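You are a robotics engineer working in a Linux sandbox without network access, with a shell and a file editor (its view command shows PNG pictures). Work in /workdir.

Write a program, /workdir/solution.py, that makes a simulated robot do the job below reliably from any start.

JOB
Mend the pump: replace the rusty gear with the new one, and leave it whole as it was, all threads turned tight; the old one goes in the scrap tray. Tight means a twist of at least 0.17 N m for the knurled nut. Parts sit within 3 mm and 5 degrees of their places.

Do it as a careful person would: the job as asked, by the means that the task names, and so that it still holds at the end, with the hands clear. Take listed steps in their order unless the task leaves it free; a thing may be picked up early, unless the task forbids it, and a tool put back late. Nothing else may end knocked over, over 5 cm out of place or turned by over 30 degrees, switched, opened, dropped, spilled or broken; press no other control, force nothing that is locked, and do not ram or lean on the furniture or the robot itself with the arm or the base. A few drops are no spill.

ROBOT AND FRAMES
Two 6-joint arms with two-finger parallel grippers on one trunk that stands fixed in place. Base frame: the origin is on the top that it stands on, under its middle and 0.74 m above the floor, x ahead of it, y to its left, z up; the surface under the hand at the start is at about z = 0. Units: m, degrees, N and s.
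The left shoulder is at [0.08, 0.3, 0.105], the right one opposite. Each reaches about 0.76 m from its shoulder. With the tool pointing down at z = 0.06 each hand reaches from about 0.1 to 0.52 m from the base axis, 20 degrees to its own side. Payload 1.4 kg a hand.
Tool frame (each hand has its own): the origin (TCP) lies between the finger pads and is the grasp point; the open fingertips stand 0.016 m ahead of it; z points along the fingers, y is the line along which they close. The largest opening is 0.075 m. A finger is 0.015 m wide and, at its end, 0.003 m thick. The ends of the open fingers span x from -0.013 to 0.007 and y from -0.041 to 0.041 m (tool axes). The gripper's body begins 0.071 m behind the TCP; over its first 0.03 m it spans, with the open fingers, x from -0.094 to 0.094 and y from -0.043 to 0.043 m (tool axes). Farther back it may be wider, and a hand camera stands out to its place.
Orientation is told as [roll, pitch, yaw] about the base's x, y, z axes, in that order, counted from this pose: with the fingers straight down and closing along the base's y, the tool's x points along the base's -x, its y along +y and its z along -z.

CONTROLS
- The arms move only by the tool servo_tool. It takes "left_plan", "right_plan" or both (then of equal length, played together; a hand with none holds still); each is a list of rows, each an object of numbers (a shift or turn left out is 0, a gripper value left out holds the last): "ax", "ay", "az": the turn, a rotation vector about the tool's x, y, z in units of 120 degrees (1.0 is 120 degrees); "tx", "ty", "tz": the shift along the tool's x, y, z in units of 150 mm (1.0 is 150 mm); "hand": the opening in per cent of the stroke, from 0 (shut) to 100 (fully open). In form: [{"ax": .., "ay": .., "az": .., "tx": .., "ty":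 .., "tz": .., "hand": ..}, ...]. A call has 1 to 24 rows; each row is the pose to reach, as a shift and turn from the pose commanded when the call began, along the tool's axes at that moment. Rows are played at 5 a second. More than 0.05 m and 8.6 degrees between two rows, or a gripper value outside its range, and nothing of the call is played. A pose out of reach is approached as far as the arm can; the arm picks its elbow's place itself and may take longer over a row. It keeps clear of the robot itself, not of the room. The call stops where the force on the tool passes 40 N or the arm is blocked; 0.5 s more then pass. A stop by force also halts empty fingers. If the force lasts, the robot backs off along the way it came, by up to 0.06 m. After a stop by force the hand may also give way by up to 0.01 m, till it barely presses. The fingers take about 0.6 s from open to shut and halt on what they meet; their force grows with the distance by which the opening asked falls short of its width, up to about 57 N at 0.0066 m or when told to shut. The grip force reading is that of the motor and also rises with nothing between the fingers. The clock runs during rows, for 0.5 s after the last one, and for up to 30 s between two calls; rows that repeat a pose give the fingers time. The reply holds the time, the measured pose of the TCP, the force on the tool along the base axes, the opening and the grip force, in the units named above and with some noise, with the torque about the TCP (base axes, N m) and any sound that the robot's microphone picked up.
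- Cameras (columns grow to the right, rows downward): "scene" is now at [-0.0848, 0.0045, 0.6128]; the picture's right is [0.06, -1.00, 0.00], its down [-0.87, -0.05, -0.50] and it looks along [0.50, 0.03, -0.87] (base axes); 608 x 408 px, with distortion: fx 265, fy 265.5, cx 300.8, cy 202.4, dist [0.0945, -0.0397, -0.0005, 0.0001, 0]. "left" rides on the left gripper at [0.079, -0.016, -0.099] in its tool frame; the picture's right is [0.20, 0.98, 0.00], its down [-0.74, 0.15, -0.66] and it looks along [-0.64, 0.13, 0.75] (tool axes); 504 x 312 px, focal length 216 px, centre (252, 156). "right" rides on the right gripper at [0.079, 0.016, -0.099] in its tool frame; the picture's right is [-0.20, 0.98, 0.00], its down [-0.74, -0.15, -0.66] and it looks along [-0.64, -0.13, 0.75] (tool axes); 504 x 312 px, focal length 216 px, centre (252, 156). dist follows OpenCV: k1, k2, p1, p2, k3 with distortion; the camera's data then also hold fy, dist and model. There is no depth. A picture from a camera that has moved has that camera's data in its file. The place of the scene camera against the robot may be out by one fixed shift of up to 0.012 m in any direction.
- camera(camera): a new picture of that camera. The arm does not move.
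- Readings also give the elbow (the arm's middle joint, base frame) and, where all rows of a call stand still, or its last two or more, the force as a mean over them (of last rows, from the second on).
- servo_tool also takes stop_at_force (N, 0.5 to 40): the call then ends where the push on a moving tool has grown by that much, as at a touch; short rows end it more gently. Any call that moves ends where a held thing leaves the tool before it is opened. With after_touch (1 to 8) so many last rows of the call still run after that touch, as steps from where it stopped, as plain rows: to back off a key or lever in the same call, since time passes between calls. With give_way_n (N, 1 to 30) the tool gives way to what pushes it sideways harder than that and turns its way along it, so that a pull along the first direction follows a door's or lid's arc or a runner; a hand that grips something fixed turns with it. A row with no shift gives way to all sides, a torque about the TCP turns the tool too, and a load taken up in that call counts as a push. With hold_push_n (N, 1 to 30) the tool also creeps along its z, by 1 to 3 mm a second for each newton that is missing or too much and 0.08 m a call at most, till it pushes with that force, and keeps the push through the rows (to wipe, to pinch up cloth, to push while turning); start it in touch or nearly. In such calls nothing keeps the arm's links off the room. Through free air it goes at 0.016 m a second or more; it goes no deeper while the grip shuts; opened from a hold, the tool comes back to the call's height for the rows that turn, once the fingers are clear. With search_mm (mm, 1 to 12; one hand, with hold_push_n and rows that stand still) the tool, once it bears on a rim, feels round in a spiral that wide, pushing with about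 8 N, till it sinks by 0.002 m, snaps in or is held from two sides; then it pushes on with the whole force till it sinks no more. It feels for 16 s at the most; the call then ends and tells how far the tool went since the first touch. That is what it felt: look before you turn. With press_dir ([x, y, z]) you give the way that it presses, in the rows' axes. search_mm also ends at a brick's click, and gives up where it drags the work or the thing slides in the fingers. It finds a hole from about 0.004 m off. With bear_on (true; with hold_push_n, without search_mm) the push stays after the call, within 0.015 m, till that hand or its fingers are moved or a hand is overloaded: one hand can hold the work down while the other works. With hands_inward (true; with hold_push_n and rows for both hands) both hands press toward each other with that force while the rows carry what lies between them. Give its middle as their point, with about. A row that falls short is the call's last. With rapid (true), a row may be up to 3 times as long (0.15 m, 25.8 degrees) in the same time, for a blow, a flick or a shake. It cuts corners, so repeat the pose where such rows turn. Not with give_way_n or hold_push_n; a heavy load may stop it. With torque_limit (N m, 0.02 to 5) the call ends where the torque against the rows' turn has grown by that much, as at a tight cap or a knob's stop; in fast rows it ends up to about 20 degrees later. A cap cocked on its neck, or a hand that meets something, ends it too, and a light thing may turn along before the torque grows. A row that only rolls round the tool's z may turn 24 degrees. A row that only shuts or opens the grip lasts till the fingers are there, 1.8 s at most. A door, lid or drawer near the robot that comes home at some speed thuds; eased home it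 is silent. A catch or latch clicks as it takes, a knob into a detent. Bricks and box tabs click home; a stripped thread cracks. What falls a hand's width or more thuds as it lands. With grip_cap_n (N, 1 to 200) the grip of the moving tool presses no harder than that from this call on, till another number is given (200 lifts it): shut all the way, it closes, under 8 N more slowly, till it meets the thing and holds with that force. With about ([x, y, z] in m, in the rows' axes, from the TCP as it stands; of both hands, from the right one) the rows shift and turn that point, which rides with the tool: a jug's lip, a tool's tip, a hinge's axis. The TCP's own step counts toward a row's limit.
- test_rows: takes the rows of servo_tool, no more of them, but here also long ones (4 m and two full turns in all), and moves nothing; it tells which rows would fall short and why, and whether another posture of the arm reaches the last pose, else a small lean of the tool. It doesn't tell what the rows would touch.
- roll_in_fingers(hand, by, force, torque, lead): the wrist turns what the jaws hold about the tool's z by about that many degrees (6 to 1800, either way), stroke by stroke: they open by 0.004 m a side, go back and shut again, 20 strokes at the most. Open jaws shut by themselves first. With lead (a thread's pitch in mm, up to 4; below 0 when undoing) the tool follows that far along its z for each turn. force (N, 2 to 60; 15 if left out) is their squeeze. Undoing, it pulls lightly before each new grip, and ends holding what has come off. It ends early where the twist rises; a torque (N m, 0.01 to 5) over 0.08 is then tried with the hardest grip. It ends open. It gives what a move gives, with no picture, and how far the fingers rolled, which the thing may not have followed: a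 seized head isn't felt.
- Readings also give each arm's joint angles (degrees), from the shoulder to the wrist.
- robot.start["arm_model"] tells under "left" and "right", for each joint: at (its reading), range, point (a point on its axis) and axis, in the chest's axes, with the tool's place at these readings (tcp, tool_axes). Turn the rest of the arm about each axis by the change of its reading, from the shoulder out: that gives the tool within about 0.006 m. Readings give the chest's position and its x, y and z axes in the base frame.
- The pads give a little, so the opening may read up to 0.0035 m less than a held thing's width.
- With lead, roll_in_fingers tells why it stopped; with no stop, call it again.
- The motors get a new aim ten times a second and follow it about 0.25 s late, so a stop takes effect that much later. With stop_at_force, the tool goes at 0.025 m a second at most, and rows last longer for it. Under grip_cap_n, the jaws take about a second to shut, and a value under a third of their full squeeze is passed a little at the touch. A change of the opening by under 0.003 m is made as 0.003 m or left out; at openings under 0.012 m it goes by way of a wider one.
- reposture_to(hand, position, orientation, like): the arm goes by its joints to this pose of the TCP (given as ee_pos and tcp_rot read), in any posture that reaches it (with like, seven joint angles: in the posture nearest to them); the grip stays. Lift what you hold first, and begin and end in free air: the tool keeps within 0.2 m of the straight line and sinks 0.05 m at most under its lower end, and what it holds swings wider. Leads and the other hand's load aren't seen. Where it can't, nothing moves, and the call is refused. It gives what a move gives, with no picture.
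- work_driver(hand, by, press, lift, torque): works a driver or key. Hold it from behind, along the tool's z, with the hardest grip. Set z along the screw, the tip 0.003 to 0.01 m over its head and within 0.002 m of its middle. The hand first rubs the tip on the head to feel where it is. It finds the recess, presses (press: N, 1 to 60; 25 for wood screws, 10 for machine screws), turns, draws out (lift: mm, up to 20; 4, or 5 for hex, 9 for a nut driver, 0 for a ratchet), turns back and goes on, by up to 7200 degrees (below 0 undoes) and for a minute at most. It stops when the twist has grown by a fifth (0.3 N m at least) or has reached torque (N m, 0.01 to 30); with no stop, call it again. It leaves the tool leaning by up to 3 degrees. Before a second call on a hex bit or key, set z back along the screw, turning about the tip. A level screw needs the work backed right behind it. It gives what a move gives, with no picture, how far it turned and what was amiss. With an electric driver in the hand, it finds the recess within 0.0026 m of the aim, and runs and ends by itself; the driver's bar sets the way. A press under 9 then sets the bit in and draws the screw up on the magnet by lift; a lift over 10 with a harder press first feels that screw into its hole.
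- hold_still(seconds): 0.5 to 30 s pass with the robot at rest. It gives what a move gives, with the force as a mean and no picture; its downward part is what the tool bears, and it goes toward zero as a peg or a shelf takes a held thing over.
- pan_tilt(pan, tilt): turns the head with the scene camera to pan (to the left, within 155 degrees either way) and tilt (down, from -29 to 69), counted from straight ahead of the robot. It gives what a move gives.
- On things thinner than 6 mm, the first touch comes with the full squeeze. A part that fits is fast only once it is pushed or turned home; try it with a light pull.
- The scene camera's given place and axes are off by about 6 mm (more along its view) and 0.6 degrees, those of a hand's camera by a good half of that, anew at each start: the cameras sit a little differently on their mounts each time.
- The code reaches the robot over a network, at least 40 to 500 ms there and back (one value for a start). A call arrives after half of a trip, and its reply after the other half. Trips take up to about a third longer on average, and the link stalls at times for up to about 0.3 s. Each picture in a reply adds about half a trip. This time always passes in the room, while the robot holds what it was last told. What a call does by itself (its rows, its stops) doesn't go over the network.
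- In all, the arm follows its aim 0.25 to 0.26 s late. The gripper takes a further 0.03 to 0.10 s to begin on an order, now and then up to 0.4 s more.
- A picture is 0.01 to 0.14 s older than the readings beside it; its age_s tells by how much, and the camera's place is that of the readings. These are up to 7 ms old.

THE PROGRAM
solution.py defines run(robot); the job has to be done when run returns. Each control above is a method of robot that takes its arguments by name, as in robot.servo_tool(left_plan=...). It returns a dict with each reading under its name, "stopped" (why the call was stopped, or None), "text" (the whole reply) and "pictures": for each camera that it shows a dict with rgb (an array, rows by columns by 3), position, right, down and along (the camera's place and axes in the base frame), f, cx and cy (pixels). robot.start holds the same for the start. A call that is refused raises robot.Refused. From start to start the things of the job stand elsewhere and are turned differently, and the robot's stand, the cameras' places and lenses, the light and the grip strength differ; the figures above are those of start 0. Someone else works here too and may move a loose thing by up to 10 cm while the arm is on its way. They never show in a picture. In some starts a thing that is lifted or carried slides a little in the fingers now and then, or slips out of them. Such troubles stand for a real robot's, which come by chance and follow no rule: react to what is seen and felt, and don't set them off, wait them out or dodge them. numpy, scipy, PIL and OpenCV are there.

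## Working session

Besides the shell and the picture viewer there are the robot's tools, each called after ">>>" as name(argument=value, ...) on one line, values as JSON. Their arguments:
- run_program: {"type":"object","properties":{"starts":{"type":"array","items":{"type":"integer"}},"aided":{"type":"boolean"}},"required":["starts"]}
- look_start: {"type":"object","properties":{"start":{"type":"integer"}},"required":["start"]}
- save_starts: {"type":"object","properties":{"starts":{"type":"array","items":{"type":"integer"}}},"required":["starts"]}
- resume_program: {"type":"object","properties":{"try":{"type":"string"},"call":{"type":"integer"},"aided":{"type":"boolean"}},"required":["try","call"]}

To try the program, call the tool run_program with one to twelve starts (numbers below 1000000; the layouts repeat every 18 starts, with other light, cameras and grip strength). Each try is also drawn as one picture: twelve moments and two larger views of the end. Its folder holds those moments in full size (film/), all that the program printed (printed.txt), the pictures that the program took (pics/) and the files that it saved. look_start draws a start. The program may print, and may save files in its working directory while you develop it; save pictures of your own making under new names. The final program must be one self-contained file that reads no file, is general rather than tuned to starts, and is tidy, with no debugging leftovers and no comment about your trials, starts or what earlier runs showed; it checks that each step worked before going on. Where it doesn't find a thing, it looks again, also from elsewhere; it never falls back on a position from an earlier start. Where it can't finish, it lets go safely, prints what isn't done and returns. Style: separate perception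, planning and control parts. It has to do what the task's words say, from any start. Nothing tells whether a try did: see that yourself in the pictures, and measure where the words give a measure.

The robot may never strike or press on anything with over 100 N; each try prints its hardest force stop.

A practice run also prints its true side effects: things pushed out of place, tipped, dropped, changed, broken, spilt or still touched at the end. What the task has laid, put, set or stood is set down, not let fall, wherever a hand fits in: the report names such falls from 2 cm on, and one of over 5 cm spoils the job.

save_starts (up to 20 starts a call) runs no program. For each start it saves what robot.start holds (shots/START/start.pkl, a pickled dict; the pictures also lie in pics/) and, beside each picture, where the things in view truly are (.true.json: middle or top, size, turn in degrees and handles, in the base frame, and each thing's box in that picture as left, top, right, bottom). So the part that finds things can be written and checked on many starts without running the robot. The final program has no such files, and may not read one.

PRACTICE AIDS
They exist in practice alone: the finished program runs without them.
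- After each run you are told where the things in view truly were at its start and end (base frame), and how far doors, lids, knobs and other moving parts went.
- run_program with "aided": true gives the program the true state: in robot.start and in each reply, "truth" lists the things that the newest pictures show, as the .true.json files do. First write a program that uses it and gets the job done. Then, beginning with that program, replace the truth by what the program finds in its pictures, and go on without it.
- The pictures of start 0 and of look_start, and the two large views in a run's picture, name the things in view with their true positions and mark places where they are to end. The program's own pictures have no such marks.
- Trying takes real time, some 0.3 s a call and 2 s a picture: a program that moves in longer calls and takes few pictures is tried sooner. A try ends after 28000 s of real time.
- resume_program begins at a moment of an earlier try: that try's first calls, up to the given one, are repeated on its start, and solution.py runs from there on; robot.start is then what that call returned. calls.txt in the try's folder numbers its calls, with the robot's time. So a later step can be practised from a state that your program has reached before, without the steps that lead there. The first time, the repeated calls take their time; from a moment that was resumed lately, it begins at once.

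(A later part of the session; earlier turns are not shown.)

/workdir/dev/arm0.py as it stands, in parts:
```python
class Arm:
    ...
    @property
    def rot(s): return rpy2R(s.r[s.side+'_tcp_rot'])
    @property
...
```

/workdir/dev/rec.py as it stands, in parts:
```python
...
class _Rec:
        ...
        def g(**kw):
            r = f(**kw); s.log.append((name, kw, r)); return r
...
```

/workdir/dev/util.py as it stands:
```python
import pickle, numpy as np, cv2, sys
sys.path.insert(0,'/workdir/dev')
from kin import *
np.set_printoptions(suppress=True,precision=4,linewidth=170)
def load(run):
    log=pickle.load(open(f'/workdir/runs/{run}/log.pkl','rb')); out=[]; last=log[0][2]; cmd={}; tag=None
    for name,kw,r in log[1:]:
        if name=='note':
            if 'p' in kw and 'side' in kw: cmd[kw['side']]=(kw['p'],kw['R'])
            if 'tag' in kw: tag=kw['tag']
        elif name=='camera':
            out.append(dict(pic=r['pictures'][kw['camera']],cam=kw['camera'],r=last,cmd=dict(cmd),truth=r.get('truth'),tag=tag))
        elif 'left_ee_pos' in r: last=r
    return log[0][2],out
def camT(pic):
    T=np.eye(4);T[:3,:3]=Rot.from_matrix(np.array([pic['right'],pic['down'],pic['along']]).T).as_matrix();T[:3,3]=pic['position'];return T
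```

View /tmp/a.png

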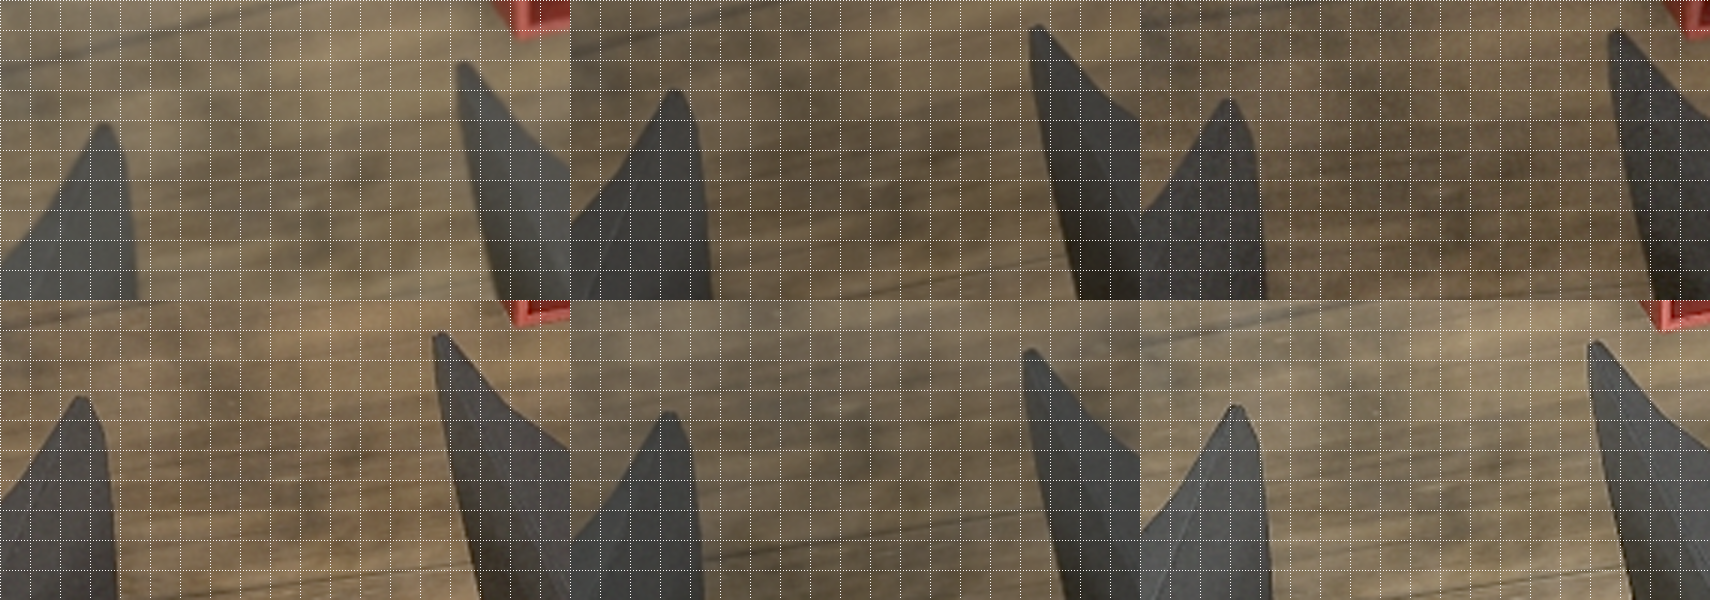

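>>> run_program(starts=[2])

```text
start 2: the program ran to its end; ended at 21 s after 22 calls; force stops 0; side effects: none; picture: runs/004_start2/film.png
truly, at the start (base frame, m): new gear middle [0.362, 0.007, 0.018], turned 58.0 degrees; brass wear plate middle [0.34, 0.15, 0.049], turned -90.0 degrees; pump cover middle [0.34, 0.15, 0.062], turned -90.0 degrees; knurled nut middle [0.34, 0.2, 0.073], turned -90.0 degrees; knurled nut middle [0.34, 0.1, 0.073], turned -90.0 degrees; drive sprocket middle [0.34, 0.165, 0.079], turned -90.0 degrees; scrap tray top [0.36, -0.16, 0.004], turned -90.0 degrees; ribbed rest middle [0.37, 0.385, 0.009], turned -90.0 degrees; scrap tray middle [0.36, -0.16, 0.015], turned -90.0 degrees; leaflet middle [0.632, 0.069, 0.133], turned -91.0 degrees
truly, at the end (base frame, m): new gear middle [0.362, 0.007, 0.018], turned 58.0 degrees; brass wear plate middle [0.34, 0.15, 0.049], turned -90.0 degrees; pump cover middle [0.34, 0.15, 0.062], turned -90.0 degrees; knurled nut middle [0.34, 0.2, 0.073], turned -90.0 degrees; knurled nut middle [0.34, 0.1, 0.073], turned -90.0 degrees; drive sprocket middle [0.34, 0.165, 0.079], turned -90.0 degrees; scrap tray top [0.36, -0.16, 0.004], turned -90.0 degrees; ribbed rest middle [0.37, 0.385, 0.009], turned -90.0 degrees; scrap tray middle [0.36, -0.16, 0.015], turned -90.0 degrees
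0.0 43.3
```

```bash
cd /workdir; python3 - <<'EOF'
import sys; sys.path.insert(0,'/workdir/dev')
from util import *
st,V=load('004_start2')
ims=[]
for k in [0,2,4,5,7,9]:
    v=V[k];print(v['r'][v['cam']+'_opening'])
    im=v['pic']['rgb'][100:312,30:480,::-1]
    im=cv2.resize(((im/255.)**.55*255).astype('u1'),None,fx=2,fy=2,interpolation=cv2.INTER_CUBIC)
    ims.append(im)
cv2.imwrite('/tmp/a.png',np.hstack([np.vstack(ims[:3]),np.vstack(ims[3:])]))
EOF
```

```text
0.075
0.038
0.0
0.075
0.038
0.0
```

View /tmp/a.png

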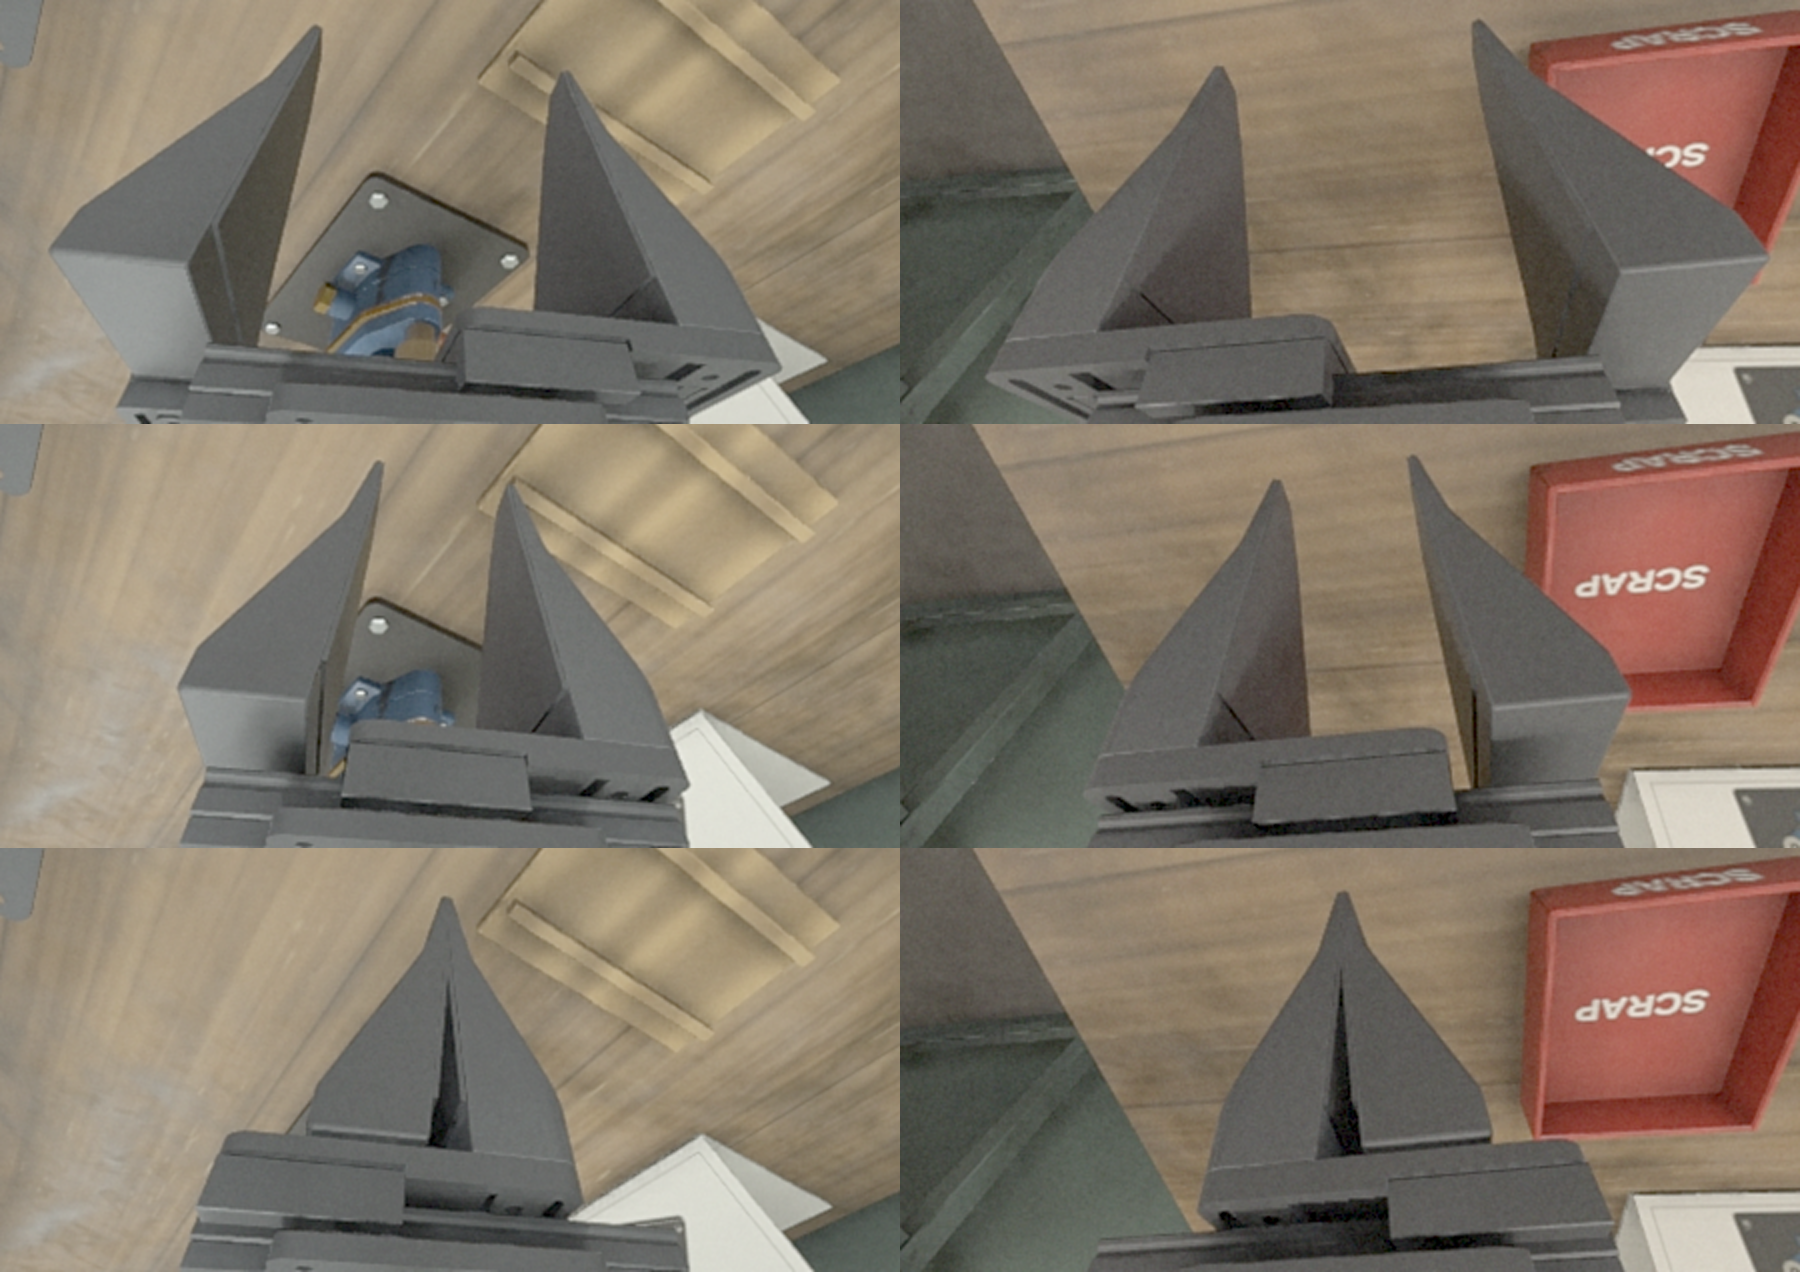

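```bash
mkdir -p /workdir/src; cd /workdir; cat > src/a_math.py <<'EOF'
import numpy as np
import cv2
from scipy.spatial.transform import Rotation

MM = 0.001
DEG = np.pi / 180
UP = np.array([0.0, 0.0, 1.0])


# ======================================================================================
# Poses (4 x 4 matrices)
# ======================================================================================

def pose(position=(0, 0, 0), rotation=None):
    T = np.eye(4)
    T[:3, 3] = position
    if rotation is not None:
        T[:3, :3] = rotation
    return T


def turn(vector):
    return cv2.Rodrigues(np.asarray(vector, float))[0]


def turn_vector(rotation):
    return Rotation.from_matrix(rotation).as_rotvec()


def spin(angle):
    """Pose that only turns about z."""
    return pose(rotation=turn([0, 0, angle]))


def inv(T):
    return pose(-T[:3, :3].T @ T[:3, 3], T[:3, :3].T)


def apply(T, points):
    return np.asarray(points, float) @ T[:3, :3].T + T[:3, 3]


def twist_pose(twist):
    return pose(twist[:3], turn(twist[3:]))


def gap(A, B):
    """Shift and turn (in the common frame's axes) that lead from pose A to pose B."""
    return np.r_[B[:3, 3] - A[:3, 3], turn_vector(B[:3, :3] @ A[:3, :3].T)]


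def moved(T, shift=(0, 0, 0), by=(0, 0, 0)):
    """The pose shifted, and turned about its own origin, in the common frame's axes."""
    return pose(T[:3, 3] + shift, turn(by) @ T[:3, :3])


def yaw_of(T):
    return np.arctan2(T[1, 0] - T[0, 1], T[0, 0] + T[1, 1])


def tilt_of(T):
    return np.arccos(np.clip(T[2, 2], -1, 1))


def wrap(angle, period=2 * np.pi):
    return (angle + period / 2) % period - period / 2


def norm(vector):
    return float(np.linalg.norm(vector))


def unit(vectors):
    return vectors / np.maximum(np.linalg.norm(vectors, axis=-1, keepdims=True), 1e-12)


TOOL_DOWN = np.diag([-1.0, 1.0, -1.0])
EOF
cat > src/b_shapes.py <<'EOF'


# ======================================================================================
# Perception: shapes made of lofts, whose edges can be looked for in a picture
# ======================================================================================

def circle(radius, sides=24, centre=(0, 0), phase=0.0):
    angle = phase + np.arange(sides) * 2 * np.pi / sides
    return np.c_[np.cos(angle), np.sin(angle)] * radius + centre


def rounded(discs, steps=4):
    """Convex outline drawn round discs (x, y, radius) that are listed anticlockwise."""
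    discs = np.array(discs, float)
    step = np.roll(discs, -1, 0) - discs
    leave = np.arctan2(step[:, 1], step[:, 0]) - np.arccos(-step[:, 2] / np.hypot(step[:, 0], step[:, 1]))
    points = []
    for (x, y, radius), first, last in zip(discs, np.roll(leave, 1), leave):
        angle = first + np.linspace(0, (last - first) % (2 * np.pi), steps + 1)
        points.append(np.c_[x + radius * np.cos(angle), y + radius * np.sin(angle)])
    return np.vstack(points)


def box(half_x, half_y, centre=(0, 0)):
    return np.array([(half_x, -half_y), (half_x, half_y), (-half_x, half_y), (-half_x, -half_y)]) + centre


def toothed(teeth, flank):
    """Outline of a wheel with a tooth on +x; flank lists (radius, half width) from root to tip."""
    flank = np.array(flank, float)
    half = np.arcsin(flank[:, 1] / flank[:, 0])
    angle = (np.arange(teeth)[:, None] * 2 * np.pi / teeth + np.r_[-half, half[::-1]]).ravel()
    radius = np.tile(np.r_[flank[:, 0], flank[::-1, 0]], teeth)
    return np.c_[np.cos(angle), np.sin(angle)] * radius[:, None]


class Loft:
    """A solid between rings of corners (in mm). `show` names the edges worth looking for:
    t(op), b(ottom), s(ides). A hole only has the rim of its top; `hides` solids block the view."""

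    def __init__(self, rings, show='tbs', hides=True, hole=False, weight=1.0):
        self.rings = np.array(rings, float) * MM
        self.show, self.hides, self.hole, self.weight = show, hides and not hole, hole, weight

    def faces(self):
        low, high = self.rings[:-1], self.rings[1:]
        sides = unit(np.cross(np.roll(high, -1, 1) - low, high - np.roll(low, -1, 1)))
        caps = [unit(np.cross(ring, np.roll(ring, -1, 0)).sum(0)) for ring in self.rings[[0, -1]]]
        return sides, -caps[0], caps[1]

    def planes(self):
        sides, bottom, top = self.faces()
        normals = np.vstack([sides.reshape(-1, 3), bottom, top])
        return np.c_[normals, -(self.rings.reshape(-1, 3) @ normals.T).max(0)]

    def edges(self):
        """Rows of: both ends, and the normals of the two faces that meet there."""
        sides, bottom, top = self.faces()
        rings, count, rows = self.rings, self.rings.shape[1], []
        for letter, ring, side, cap in (('b', rings[0], sides[0], bottom), ('t', rings[-1], sides[-1], top)):
            if letter in self.show:
                rows.append(np.c_[ring, np.roll(ring, -1, 0), -side if self.hole else side, np.tile(cap, (count, 1))])
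        if 's' in self.show:
            rows += [np.c_[rings[k], rings[k + 1], sides[k], np.roll(sides[k], 1, 0)] for k in range(len(sides))]
        return np.vstack(rows) if rows else np.zeros((0, 12))


def prism(outline, bottom, top, **options):
    return Loft([np.c_[outline, np.full(len(outline), z)] for z in (bottom, top)], **options)


def hole(outline, top, **options):
    return prism(outline, top - 1, top, show='t', hole=True, **options)


def pipe(outline, first_x, last_x, **options):
    """A prism along x with an outline in (y, z)."""
    return Loft([np.c_[np.full(len(outline), x), outline] for x in (first_x, last_x)], **options)


class Shape:
    """A rigid body: points along its edges, and the convex solids that hide what is behind them."""
    SPACING = 1.5 * MM

    def __init__(self, lofts, counts=None):
        self.lofts = lofts
        edges = [loft.edges() for loft in lofts]
        weight = np.concatenate([np.full(len(rows), loft.weight) for rows, loft in zip(edges, lofts)])
        edges = np.vstack(edges)
        run = edges[:, 3:6] - edges[:, :3]
        length = np.linalg.norm(run, axis=1)
        self.counts = np.ceil(length / self.SPACING).astype(int) if counts is None else counts
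        owner = np.repeat(np.arange(len(edges)), self.counts)
        share = np.concatenate([(np.arange(n) + 0.5) / max(n, 1) for n in self.counts])
        self.points = edges[owner, :3] + run[owner] * share[:, None]
        self.steps = run[owner] / self.counts[owner, None]
        self.faces = edges[owner, 6:].reshape(-1, 2, 3)
        self.crease = np.einsum('ij,ij->i', self.faces[:, 0], self.faces[:, 1]) < 0.7
        self.weights = weight[owner]
        self.solids = []
        for loft in lofts:
            if loft.hides:
                corners = loft.rings.reshape(-1, 3)
                middle = (corners.min(0) + corners.max(0)) / 2
                self.solids.append((loft.planes(), middle, np.linalg.norm(corners - middle, axis=1).max()))

    def hides(self, eye, points, grow):
        """Which points (in the shape's frame) can't be seen from the eye, the solids grown by so much."""
        hidden = np.zeros(len(points), bool)
        rays = points - eye
        ways = unit(rays)
        for planes, middle, radius in self.solids:
            along = ways @ (middle - eye)
            near = np.flatnonzero(~hidden & (norm(middle - eye) ** 2 - along ** 2 < (radius + abs(grow)) ** 2))
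            if len(near):
                slope = rays[near] @ planes[:, :3].T
                slope[np.abs(slope) < 1e-12] = 1e-12
                crossing = (grow - planes[:, 3] - planes[:, :3] @ eye) / slope
                enter = np.where(slope < 0, crossing, 0).max(1)
                leave = np.where(slope > 0, crossing, 1).min(1)
                hidden[near] = (enter < np.minimum(leave, 1))
        return hidden
EOF
cat > src/d_view.py <<'EOF'


# ======================================================================================
# Perception: fitting shapes to a picture
# ======================================================================================

class View:
    """One picture. All poses here are in the camera's frame (x right, y down, z ahead)."""

    def __init__(self, picture):
        self.rgb = np.asarray(picture['rgb'])[..., :3].astype(np.float32)
        self.height, self.width = self.rgb.shape[:2]
        self.focal = np.array([picture['f'], picture.get('fy', picture['f'])])
        self.centre = np.array([picture['cx'], picture['cy']]) - 0.5
        self.dist = np.array(picture['dist'], float) if picture.get('dist') is not None else None
        axes = np.array([picture['right'], picture['down'], picture['along']], float).T
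        self.told = pose(picture['position'], Rotation.from_matrix(axes).as_matrix())
        self.blockers = []
        soft = np.log(cv2.GaussianBlur(self.rgb, (0, 0), 0.7) + 14)
        light = soft.mean(2)
        tint = cv2.GaussianBlur(np.dstack([soft[..., 0] - soft[..., 2], soft[..., 1] - light]), (0, 0), 0.5)
        self.tones = np.dstack([light, 1.3 * tint])

    def project(self, points):
        flat = points[..., :2] / np.maximum(points[..., 2:], 1e-3)
        if self.dist is not None:
            r2 = np.minimum((flat ** 2).sum(-1, keepdims=True), 2.5)
            flat = flat * (1 + r2 * (self.dist[0] + r2 * (self.dist[1] + r2 * self.dist[4])))
        return flat * self.focal + self.centre

    def rays(self, pixels):
        wanted = (np.asarray(pixels, float) - self.centre) / self.focal
        flat = wanted
        for _ in range(0 if self.dist is None else 8):
            r2 = np.minimum((flat ** 2).sum(-1, keepdims=True), 2.5)
            flat = wanted / (1 + r2 * (self.dist[0] + r2 * (self.dist[1] + r2 * self.dist[4])))
        return np.concatenate([flat, np.ones_like(flat[..., :1])], -1)

    def inside(self, pixels, border=3):
        return ((pixels >= border) & (pixels <= np.array([self.width, self.height]) - 1 - border)).all(-1)

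    def sample(self, image, pixels):
        pixels = np.asarray(pixels, np.float32)
        grid = pixels.reshape(len(pixels), -1, 2)
        values = cv2.remap(image, grid, None, cv2.INTER_LINEAR, borderMode=cv2.BORDER_REPLICATE)
        return values.reshape(pixels.shape[:-1] + image.shape[2:])

    def hidden(self, points, bodies, grow):
        result = np.zeros(len(points), bool)
        for shape, T in bodies:
            back = inv(T)
            result |= shape.hides(back[:3, 3], apply(back, points), grow)
        return result

    def visible(self, shape, T, others=(), blockers=True):
        """Indices of the shape's edge points that show in the picture."""
        eye = inv(T)[:3, 3]
        front = np.einsum('ikj,ij->ik', shape.faces, eye - shape.points) > 0
        index = np.flatnonzero((front[:, 0] != front[:, 1]) | (shape.crease & front[:, 0]))
        points = apply(T, shape.points[index])
        keep = (points[:, 2] > 0.02) & self.inside(self.project(points))
        index, points = index[keep], points[keep]
        hidden = self.hidden(points, [(shape, T), *others], -0.25 * MM)
        if blockers:
            hidden |= self.hidden(points, self.blockers, 1.0 * MM)
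        return index[~hidden]

    def outline(self, shape, T, index):
        """Points, pixels, edge normals in the picture and weights (edge length in pixels)."""
        points = apply(T, shape.points[index])
        pixels = self.project(points)
        run = self.project(points + shape.steps[index] @ T[:3, :3].T) - pixels
        length = np.maximum(np.hypot(*run.T), 1e-6)
        normals = np.c_[run[:, 1], -run[:, 0]] / length[:, None]
        return points, pixels, normals, np.minimum(length, 3) * shape.weights[index]

    def edge_peaks(self, pixels, normals, reach):
        """Along each normal: offsets (px) and strengths (0 to 1) of the changes of tone."""
        offsets = np.arange(-reach - 2, reach + 3, dtype=float)
        line = pixels[:, None] + offsets[None, :, None] * normals[:, None]
        along = np.c_[-normals[:, 1], normals[:, 0]][:, None] * 0.8
        before, after = self.sample(self.tones, line - along), self.sample(self.tones, line + along)
        tones = (before + after) / 2
        across = np.linalg.norm(tones[:, 2:] - tones[:, :-2], axis=2) / 2
        lengthwise = np.linalg.norm(after - before, axis=2)[:, 2:-2] / 1.6
        low, mid, high = across[:, :-2], across[:, 1:-1], across[:, 2:]
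        peak = (mid >= low) & (mid > high)
        shift = np.where(peak, 0.5 * (low - high) / np.minimum(low - 2 * mid + high, -1e-9), 0)
        square = mid ** 2 / (mid ** 2 + lengthwise ** 2 + 1e-9)
        return offsets[2:-2] + shift, peak * mid ** 2 / (mid ** 2 + 0.04 ** 2) * square ** 3

    def match(self, pixels, normals, spread):
        """The likeliest edge near each point: its offset along the normal, and the trust in it."""
        offsets, strength = self.edge_peaks(pixels, normals, int(np.ceil(2.2 * spread)))
        belief = strength * np.exp(-0.5 * (offsets / spread) ** 2)
        best = belief.argmax(1)
        rows = np.arange(len(best))
        return offsets[rows, best], belief[rows, best]

    def slopes(self, points, pixels, normals, frame):
        """How far each point moves along its normal for a shift and turn of the body in `frame`."""
        flat = points[:, :2] / points[:, 2:]
        scaled = normals * self.focal
        pull = np.c_[scaled, -(scaled * flat).sum(1)] / points[:, 2:]
        return np.c_[pull @ frame[:3, :3], np.cross(points - frame[:3, 3], pull) @ frame[:3, :3]]

    def score(self, shape, T, index):
        """The share of the shape's visible outline that has an edge under it."""
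        if len(index) < 8:
            return 0.0
        _, pixels, normals, weights = self.outline(shape, T, index)
        return float(self.match(pixels, normals, 0.8)[1] @ weights / weights.sum())

    def fit(self, shape, expected, frame, doubt, others=(), start=None, spreads=(2.5, 1.5, 1.0, 0.7), blockers=True):
        """Moves the shape onto the picture's edges. `doubt` is how far it may be from `expected`
        (shifts along, and turns about, the axes of `frame`). Returns its pose and score."""
        doubt = np.maximum(doubt, 1e-7)
        T = expected if start is None else start
        change = inv(frame) @ T @ inv(expected) @ frame
        twist = np.r_[change[:3, 3], turn_vector(change[:3, :3])]
        index = []
        for stage, spread in enumerate(spreads):
            if stage % 2 == 0:
                index = self.visible(shape, T, others, blockers)
            if len(index) < 8:
                return T, 0.0
            for _ in range(3):
                points, pixels, normals, weights = self.outline(shape, T, index)
                offsets, trust = self.match(pixels, normals, spread)
                slopes = self.slopes(points, pixels, normals, pose(apply(frame, twist[:3]), frame[:3, :3]))
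                weighted = slopes.T * (trust * weights / (EDGE_PIXELS * spread ** 2))
                twist = twist + np.linalg.solve(weighted @ slopes + np.diag(doubt ** -2.0),
                                                weighted @ offsets - twist / doubt ** 2)
                T = frame @ twist_pose(twist) @ inv(frame) @ expected
        return T, self.score(shape, T, index)


EDGE_PIXELS = 10.0      # so many pixels of an edge count as one independent measurement
EOF
cat > dev/vis.py <<'EOF'
import sys; sys.path.insert(0,'/workdir/dev')
import glob, pickle
for _f in sorted(glob.glob('/workdir/src/*.py')): exec(compile(open(_f).read(),_f,'exec'))
from util import load
np.set_printoptions(suppress=True,precision=4,linewidth=170)
def draw(view, bodies, s=3, crop=None, rot=True, blockers=True, label=None, g=.7):
    im=cv2.resize(((view.rgb/255.)**g*255).astype('u1'),None,fx=s,fy=s,interpolation=cv2.INTER_CUBIC)
    cols=[(0,255,0),(255,0,255),(255,255,0),(0,255,255),(255,80,80),(255,255,255)]
    for k,(sh,T) in enumerate(bodies):
        idx=view.visible(sh,T,[b for j,b in enumerate(bodies) if j!=k],blockers)
        for u,v in (view.project(apply(T,sh.points[idx]))+.5)*s-.5:
            u,v=int(round(u)),int(round(v)); im[v:v+(2 if s>3 else 1),u:u+2]=cols[k%6]
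    if rot: im=im[::-1,::-1]
    if crop is not None:
        x0,y0,x1,y1=[int(c*s) for c in crop]; im=im[y0:y1,x0:x1]
    im=np.ascontiguousarray(im)
    if label: cv2.putText(im,label,(4,14),cv2.FONT_HERSHEY_SIMPLEX,.45,(255,255,0),1,cv2.LINE_AA)
    return im
def tile(ims, cols, out='/tmp/a.png'):
    H=max(i.shape[0] for i in ims);W=max(i.shape[1] for i in ims);rows=-(-len(ims)//cols)
    M=np.zeros((rows*H,cols*W,3),'u1')
    for k,i in enumerate(ims): M[k//cols*H:k//cols*H+i.shape[0],k%cols*W:k%cols*W+i.shape[1]]=i
    cv2.imwrite(out,M[...,::-1])
def read_pose(r,side):
    return pose(r[side+'_ee_pos'],Rotation.from_euler('xyz',r[side+'_tcp_rot'],degrees=True).as_matrix()@TOOL_DOWN)
EOF
cat > /tmp/t.py <<'EOF'
exec(open('/workdir/dev/vis.py').read())
from scipy.optimize import least_squares
st,V=load('004_start2')
# mean told mounts
M={}
for side in ['left','right']:
    Ts=[]
    for s in range(18):
        d=pickle.load(open(f'/workdir/shots/{s}/start.pkl','rb')); Ts.append(inv(read_pose(d,side))@View(d['pictures'][side]).told)
    P=np.array([T[:3,3] for T in Ts]);Rm=Rotation.from_matrix([T[:3,:3] for T in Ts]);print(side,P.mean(0),P.std(0),Rm.mean().as_matrix().T,Rm.mean().as_rotvec(),np.degrees((Rm*Rm.mean().inv()).as_rotvec()).std(0))
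    M[side]=pose(P.mean(0),Rm.mean().as_matrix())
# hand-picked, left camera: (finger sign, [px at 75, 38, 0])
pts={'tipA':(-1,[(317,27),(379,462),(445,898)]),'tipB':(1,[(565,72),(513,483),(446,898)]),
'kinkA':(-1,[(272,73),(345,510),(424,947)]),'kinkB':(1,[(612,127),(540,536),(469,948)]),
'sh1A':(-1,[(85,205),(199,648),(322,1083)]),'sh2A':(-1,[(50,247),(178,688),(309,1126)]),'inA':(-1,[(188,265),(307,700),(432,1140)]),
'in2A':(-1,[(217,225),(324,660),None]),'inB':(1,[(653,276),(566,690),None]),'sh1B':(1,[(715,248),(641,668),(560,1101)]),
'farB':(1,[(550,96),(500,508),None]),'far2B':(1,[(534,308),(477,727),None]),'farA':(-1,[(321,60),None,None]),'sh2B':(1,[(760,335),(672,750),(578,1168)]),'railB':(1,[(468,309),(355,722),(232,1134)]),'rail2B':(1,[(781,366),(690,780),(583,1200)])}
for n,(sg,ps) in pts.items():
    def res(x):
        r=[]
        for k,(o,p) in enumerate(zip([.075,.038,0],ps)):
            if p is None: continue
            v=View(V[0]['pic']) if 0 else VV
            r+=list(v.project(apply(inv(M['left']),x+[0,sg*o/2,0]))-[(p[0]+.5)/2-.5+30,(p[1]-424*k+.5)/2-.5+100])
        return r
    VV=View(V[0]['pic'])
    if sum(p is not None for p in ps)>1:
        s=least_squares(res,[0,0,0.]);print(n,(s.x*1000).round(1),np.abs(s.fun).max().round(1))
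EOF
python3 /tmp/t.py
```

```text
left [ 0.079  -0.0164 -0.0988] [0.0007 0.0005 0.0004] [[ 0.2026  0.9793 -0.0001]
 [-0.7387  0.1528 -0.6565]
 [-0.6428  0.1331  0.7543]] [-0.5993 -0.4879  1.3041] [0.0515 0.0281 0.0434]
right [ 0.0793  0.0163 -0.0996] [0.001  0.0005 0.0005] [[-0.2031  0.9792  0.    ]
 [-0.7385 -0.1532 -0.6566]
 [-0.6429 -0.1334  0.7542]] [-0.5148 -0.6326  1.69  ] [0.0578 0.0387 0.0499]
tipA [ 9.8 -1.9 10.6] 0.8
tipB [10.5 -1.   9.6] 1.9
kinkA [  9.7  -7.5 -13.6] 1.3
kinkB [ 14.6   2.9 -18.1] 1.3
sh1A [ 11.  -24.2 -56.5] 2.3
sh2A [ 11.  -24.5 -64.1] 1.6
inA [ 11.9  -4.8 -64.8] 2.0
in2A [  7.4  -4.8 -54.5] 0.3
inB [  7.5   3.7 -55.1] 0.1
sh1B [  2.   26.1 -45.3] 6.9
farB [-6.7  2.2 19.9] 0.9
far2B [-48.5   1.5 -36.8] 0.1
sh2B [  5.5  23.7 -64.2] 0.9
railB [  9.5 -35.4 -66.2] 0.3
rail2B [  8.5  22.  -70.6] 1.3
```

```bash
cd /workdir; cat > dev/ba.py <<'EOF'
exec(open('/workdir/dev/vis.py').read())
import scipy.sparse as sp, scipy.sparse.linalg as spl
def bundle(build, P, sig, obs, poses, psig, spreads=(3,2,1.5,1,1,.8,.7,.7), verbose=True, pmean=None):
    """build(P,counts)->dict name->Shape. obs: list of (view, fn(poses)->[(name,T,use)]). poses: dict key->twist(6), psig: key->sig(6)"""
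    names=[k for k in P if sig.get(k,0)>0]; P0=dict(P); P=dict(P)
    keys=list(poses); off={k:len(names)+6*i for i,k in enumerate(keys)}; N=len(names)+6*len(keys)
    for spread in spreads:
        S=build(P,None); cnt={k:s.counts for k,s in S.items()}
        dS=[]
        for n in names:
            Q=dict(P);Q[n]+=1e-2; dS.append(build(Q,cnt))
        dP={k:np.stack([(d[k].points-S[k].points)/1e-2 for d in dS],-1) if names else np.zeros((len(S[k].points),3,0)) for k in S}
        H=np.zeros((N,N));g=np.zeros(N);sc=[]
        for view,fn,used in obs:
            B=fn(poses); dB={}
            for k in used:
                for j in range(6):
                    if psig[k][j]>0:
                        q=dict(poses);q[k]=poses[k].copy();q[k][j]+=1e-5;dB[off[k]+j]=fn(q)
            cols=list(range(len(names)))+list(dB); num=den=0
            for i,(nm,T,use) in enumerate(B):
                if not use: continue
                sh=S[nm];idx=view.visible(sh,T,[(S[b[0]],b[1]) for j,b in enumerate(B) if j!=i])
                if len(idx)<5: continue
                pts,px,nr,w=view.outline(sh,T,idx);o,tr=view.match(px,nr,spread)
                pull=view.slopes(pts,px,nr,np.eye(4))[:,:3]
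                J=[np.einsum('ij,ijk->ik',pull@T[:3,:3],dP[nm][idx])]+[(pull*(apply(b[i][1],sh.points[idx])-pts)).sum(1,keepdims=True)/1e-5 for b in dB.values()]
                J=np.hstack(J);W=J.T*(tr*w/(10*spread**2))
                H[np.ix_(cols,cols)]+=W@J;g[cols]+=W@o;num+=tr@w;den+=w.sum()
            sc.append(num/max(den,1e-9))
        pr=np.r_[[sig[n] for n in names],np.concatenate([np.maximum(psig[k],1e-9) for k in keys])]
        x=np.r_[[P[n]-P0[n] for n in names],np.concatenate([poses[k]-(pmean[k] if pmean and k in pmean else 0) for k in keys])]
        H+=np.diag(pr**-2.);g-=x/pr**2
        D=1/np.sqrt(np.diag(H));Hs=H*D[:,None]*D;d=D*np.linalg.solve(Hs,g*D)
        for i,n in enumerate(names):P[n]+=d[i]
        for k in keys:poses[k]=poses[k]+d[off[k]:off[k]+6]
        if verbose:print('spread',spread,'score',np.mean(sc).round(3),np.min(sc).round(3))
    C=np.sqrt(np.diag(np.linalg.inv(Hs)))*D
    print(' '.join(f'{n}={P[n]:.2f}({C[i]:.2f})' for i,n in enumerate(names)))
    return P,poses,sc
MOUNT={'left':pose([.079,-.0165,-.099],Rotation.from_matrix(np.array([[.2029,.9792,0],[-.7386,.153,-.6565],[-.6428,.1332,.7543]]).T).as_matrix()),
'right':pose([.079,.0165,-.099],Rotation.from_matrix(np.array([[-.2029,.9792,0],[-.7386,-.153,-.6565],[-.6428,-.1332,.7543]]).T).as_matrix())}
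EOF
cat > dev/fing.py <<'EOF'
exec(open('/workdir/dev/ba.py').read())
P=dict(z0=16,a0=-2,b0=4,i0=0,o0=2, z1=10,a1=-9,b1=5,i1=0,o1=3, z2=-8,a2=-18,b2=6,i2=.5,o2=6, z3=-55,a3=-50,b3=7.5,i3=3.5,o3=25, z4=-65,a4=-55,b4=8,i4=4,o4=26)
P={k:float(v) for k,v in P.items()}
def build(P,c):
    out={}
    for nm,sg in (('A',-1),('B',1)):
        def ring(k):
            y=sorted([sg*P[f'i{k}'],sg*P[f'o{k}']]) if 0 else ([P[f'i{k}'],P[f'o{k}']] if sg>0 else [-P[f'o{k}'],-P[f'i{k}']])
            return [(P[f'b{k}'],y[0],P[f'z{k}']),(P[f'b{k}'],y[1],P[f'z{k}']),(P[f'a{k}'],y[1],P[f'z{k}']),(P[f'a{k}'],y[0],P[f'z{k}'])]
        out[nm]=Shape([Loft([ring(k+1),ring(k)],show='ts' if k==0 else 's',weight=1 if k<3 else .01) for k in range(4)],c and c[nm])
    return out
obs=[];poses={};psig={}
def add(pic,side,o,key):
    poses[key]=np.zeros(6);psig[key]=np.r_[[.003]*3,[.006]*3]
    def fn(p):
        C=inv(moved(MOUNT[side],p[key][:3],p[key][3:]));return [('A',C@pose([0,-o/2,0]),1),('B',C@pose([0,o/2,0]),1)]
    v=View(pic);v.tones[275:]=v.tones[274:275];obs.append((v,fn,[key]))
st,V=load('004_start2')
for v in V: add(v['pic'],v['cam'],v['r'][v['cam']+'_opening'],v['cam']+'2')
for s in range(18):
    d=pickle.load(open(f'/workdir/shots/{s}/start.pkl','rb'))
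    for side in ['left','right']: add(d['pictures'][side],side,.075,side+str(s))
if __name__=='__main__':
    sig={k:0 for k in P}
    _,poses,sc=bundle(build,P,sig,obs,poses,psig,(8,8,6,6,4,4,3,3),False)
    sig={k:(2 if k[1] in '012' else 5) for k in P};sig['z0']=0;sig['i0']=.3
    for k in P:
        if k[1]=='4':sig[k]=0
    P,poses,sc=bundle(build,P,sig,obs,poses,psig,(4,4,4,3,3,3,2,2,2,1.5,1.5,1.5,1,1,1,1,.7,.7),False)
    print(np.round(sc,2))
    for side in ['left','right']:
        A=np.array([poses[side+str(s)] for s in range(18)])*[1e3,1e3,1e3,57.3,57.3,57.3];print(A.mean(0),A.std(0))
    pickle.dump((P,poses),open('/tmp/fing.pkl','wb'))
    S=build(P,None)
    tile([draw(obs[k][0],[(S[n],T) for n,T,_ in obs[k][1](poses)],3,(100,95,400,300),rot=False) for k in (0,3,7,12)],2)
EOF
time python3 dev/fing.py
```

```text
a0=-3.63(0.63) b0=6.29(0.43) i0=0.20(0.10) o0=2.76(0.18) z1=8.65(0.81) a1=-9.96(0.80) b1=6.68(0.43) i1=-0.20(0.09) o1=3.87(0.19) z2=-11.15(0.43) a2=-27.38(0.51) b2=7.07(0.40) i2=0.69(0.06) o2=7.09(0.13) z3=-49.29(2.50) a3=-59.56(2.12) b3=8.41(0.42) i3=2.60(0.15) o3=21.67(0.96)
[0.79 0.78 0.69 0.6  0.2  0.65 0.65 0.6  0.6  0.18 0.61 0.65 0.67 0.68 0.65 0.64 0.7  0.67 0.71 0.68 0.71 0.7  0.67 0.67 0.6  0.63 0.69 0.65 0.65 0.7  0.67 0.68 0.63
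 0.68 0.63 0.65 0.67 0.64 0.69 0.66 0.7  0.7  0.66 0.68 0.72 0.59]
[-0.0783  0.3154  1.1123  0.0893 -0.0223 -0.1876] [3.464  1.7298 3.6298 0.1969 0.0966 0.1587]
[ 0.9668  0.0154 -0.0618  0.0383  0.0363  0.1977] [2.6463 2.0538 2.4195 0.1558 0.1091 0.0992]
real	0m3.980s
user	0m4.142s
sys	0m0.240s
```

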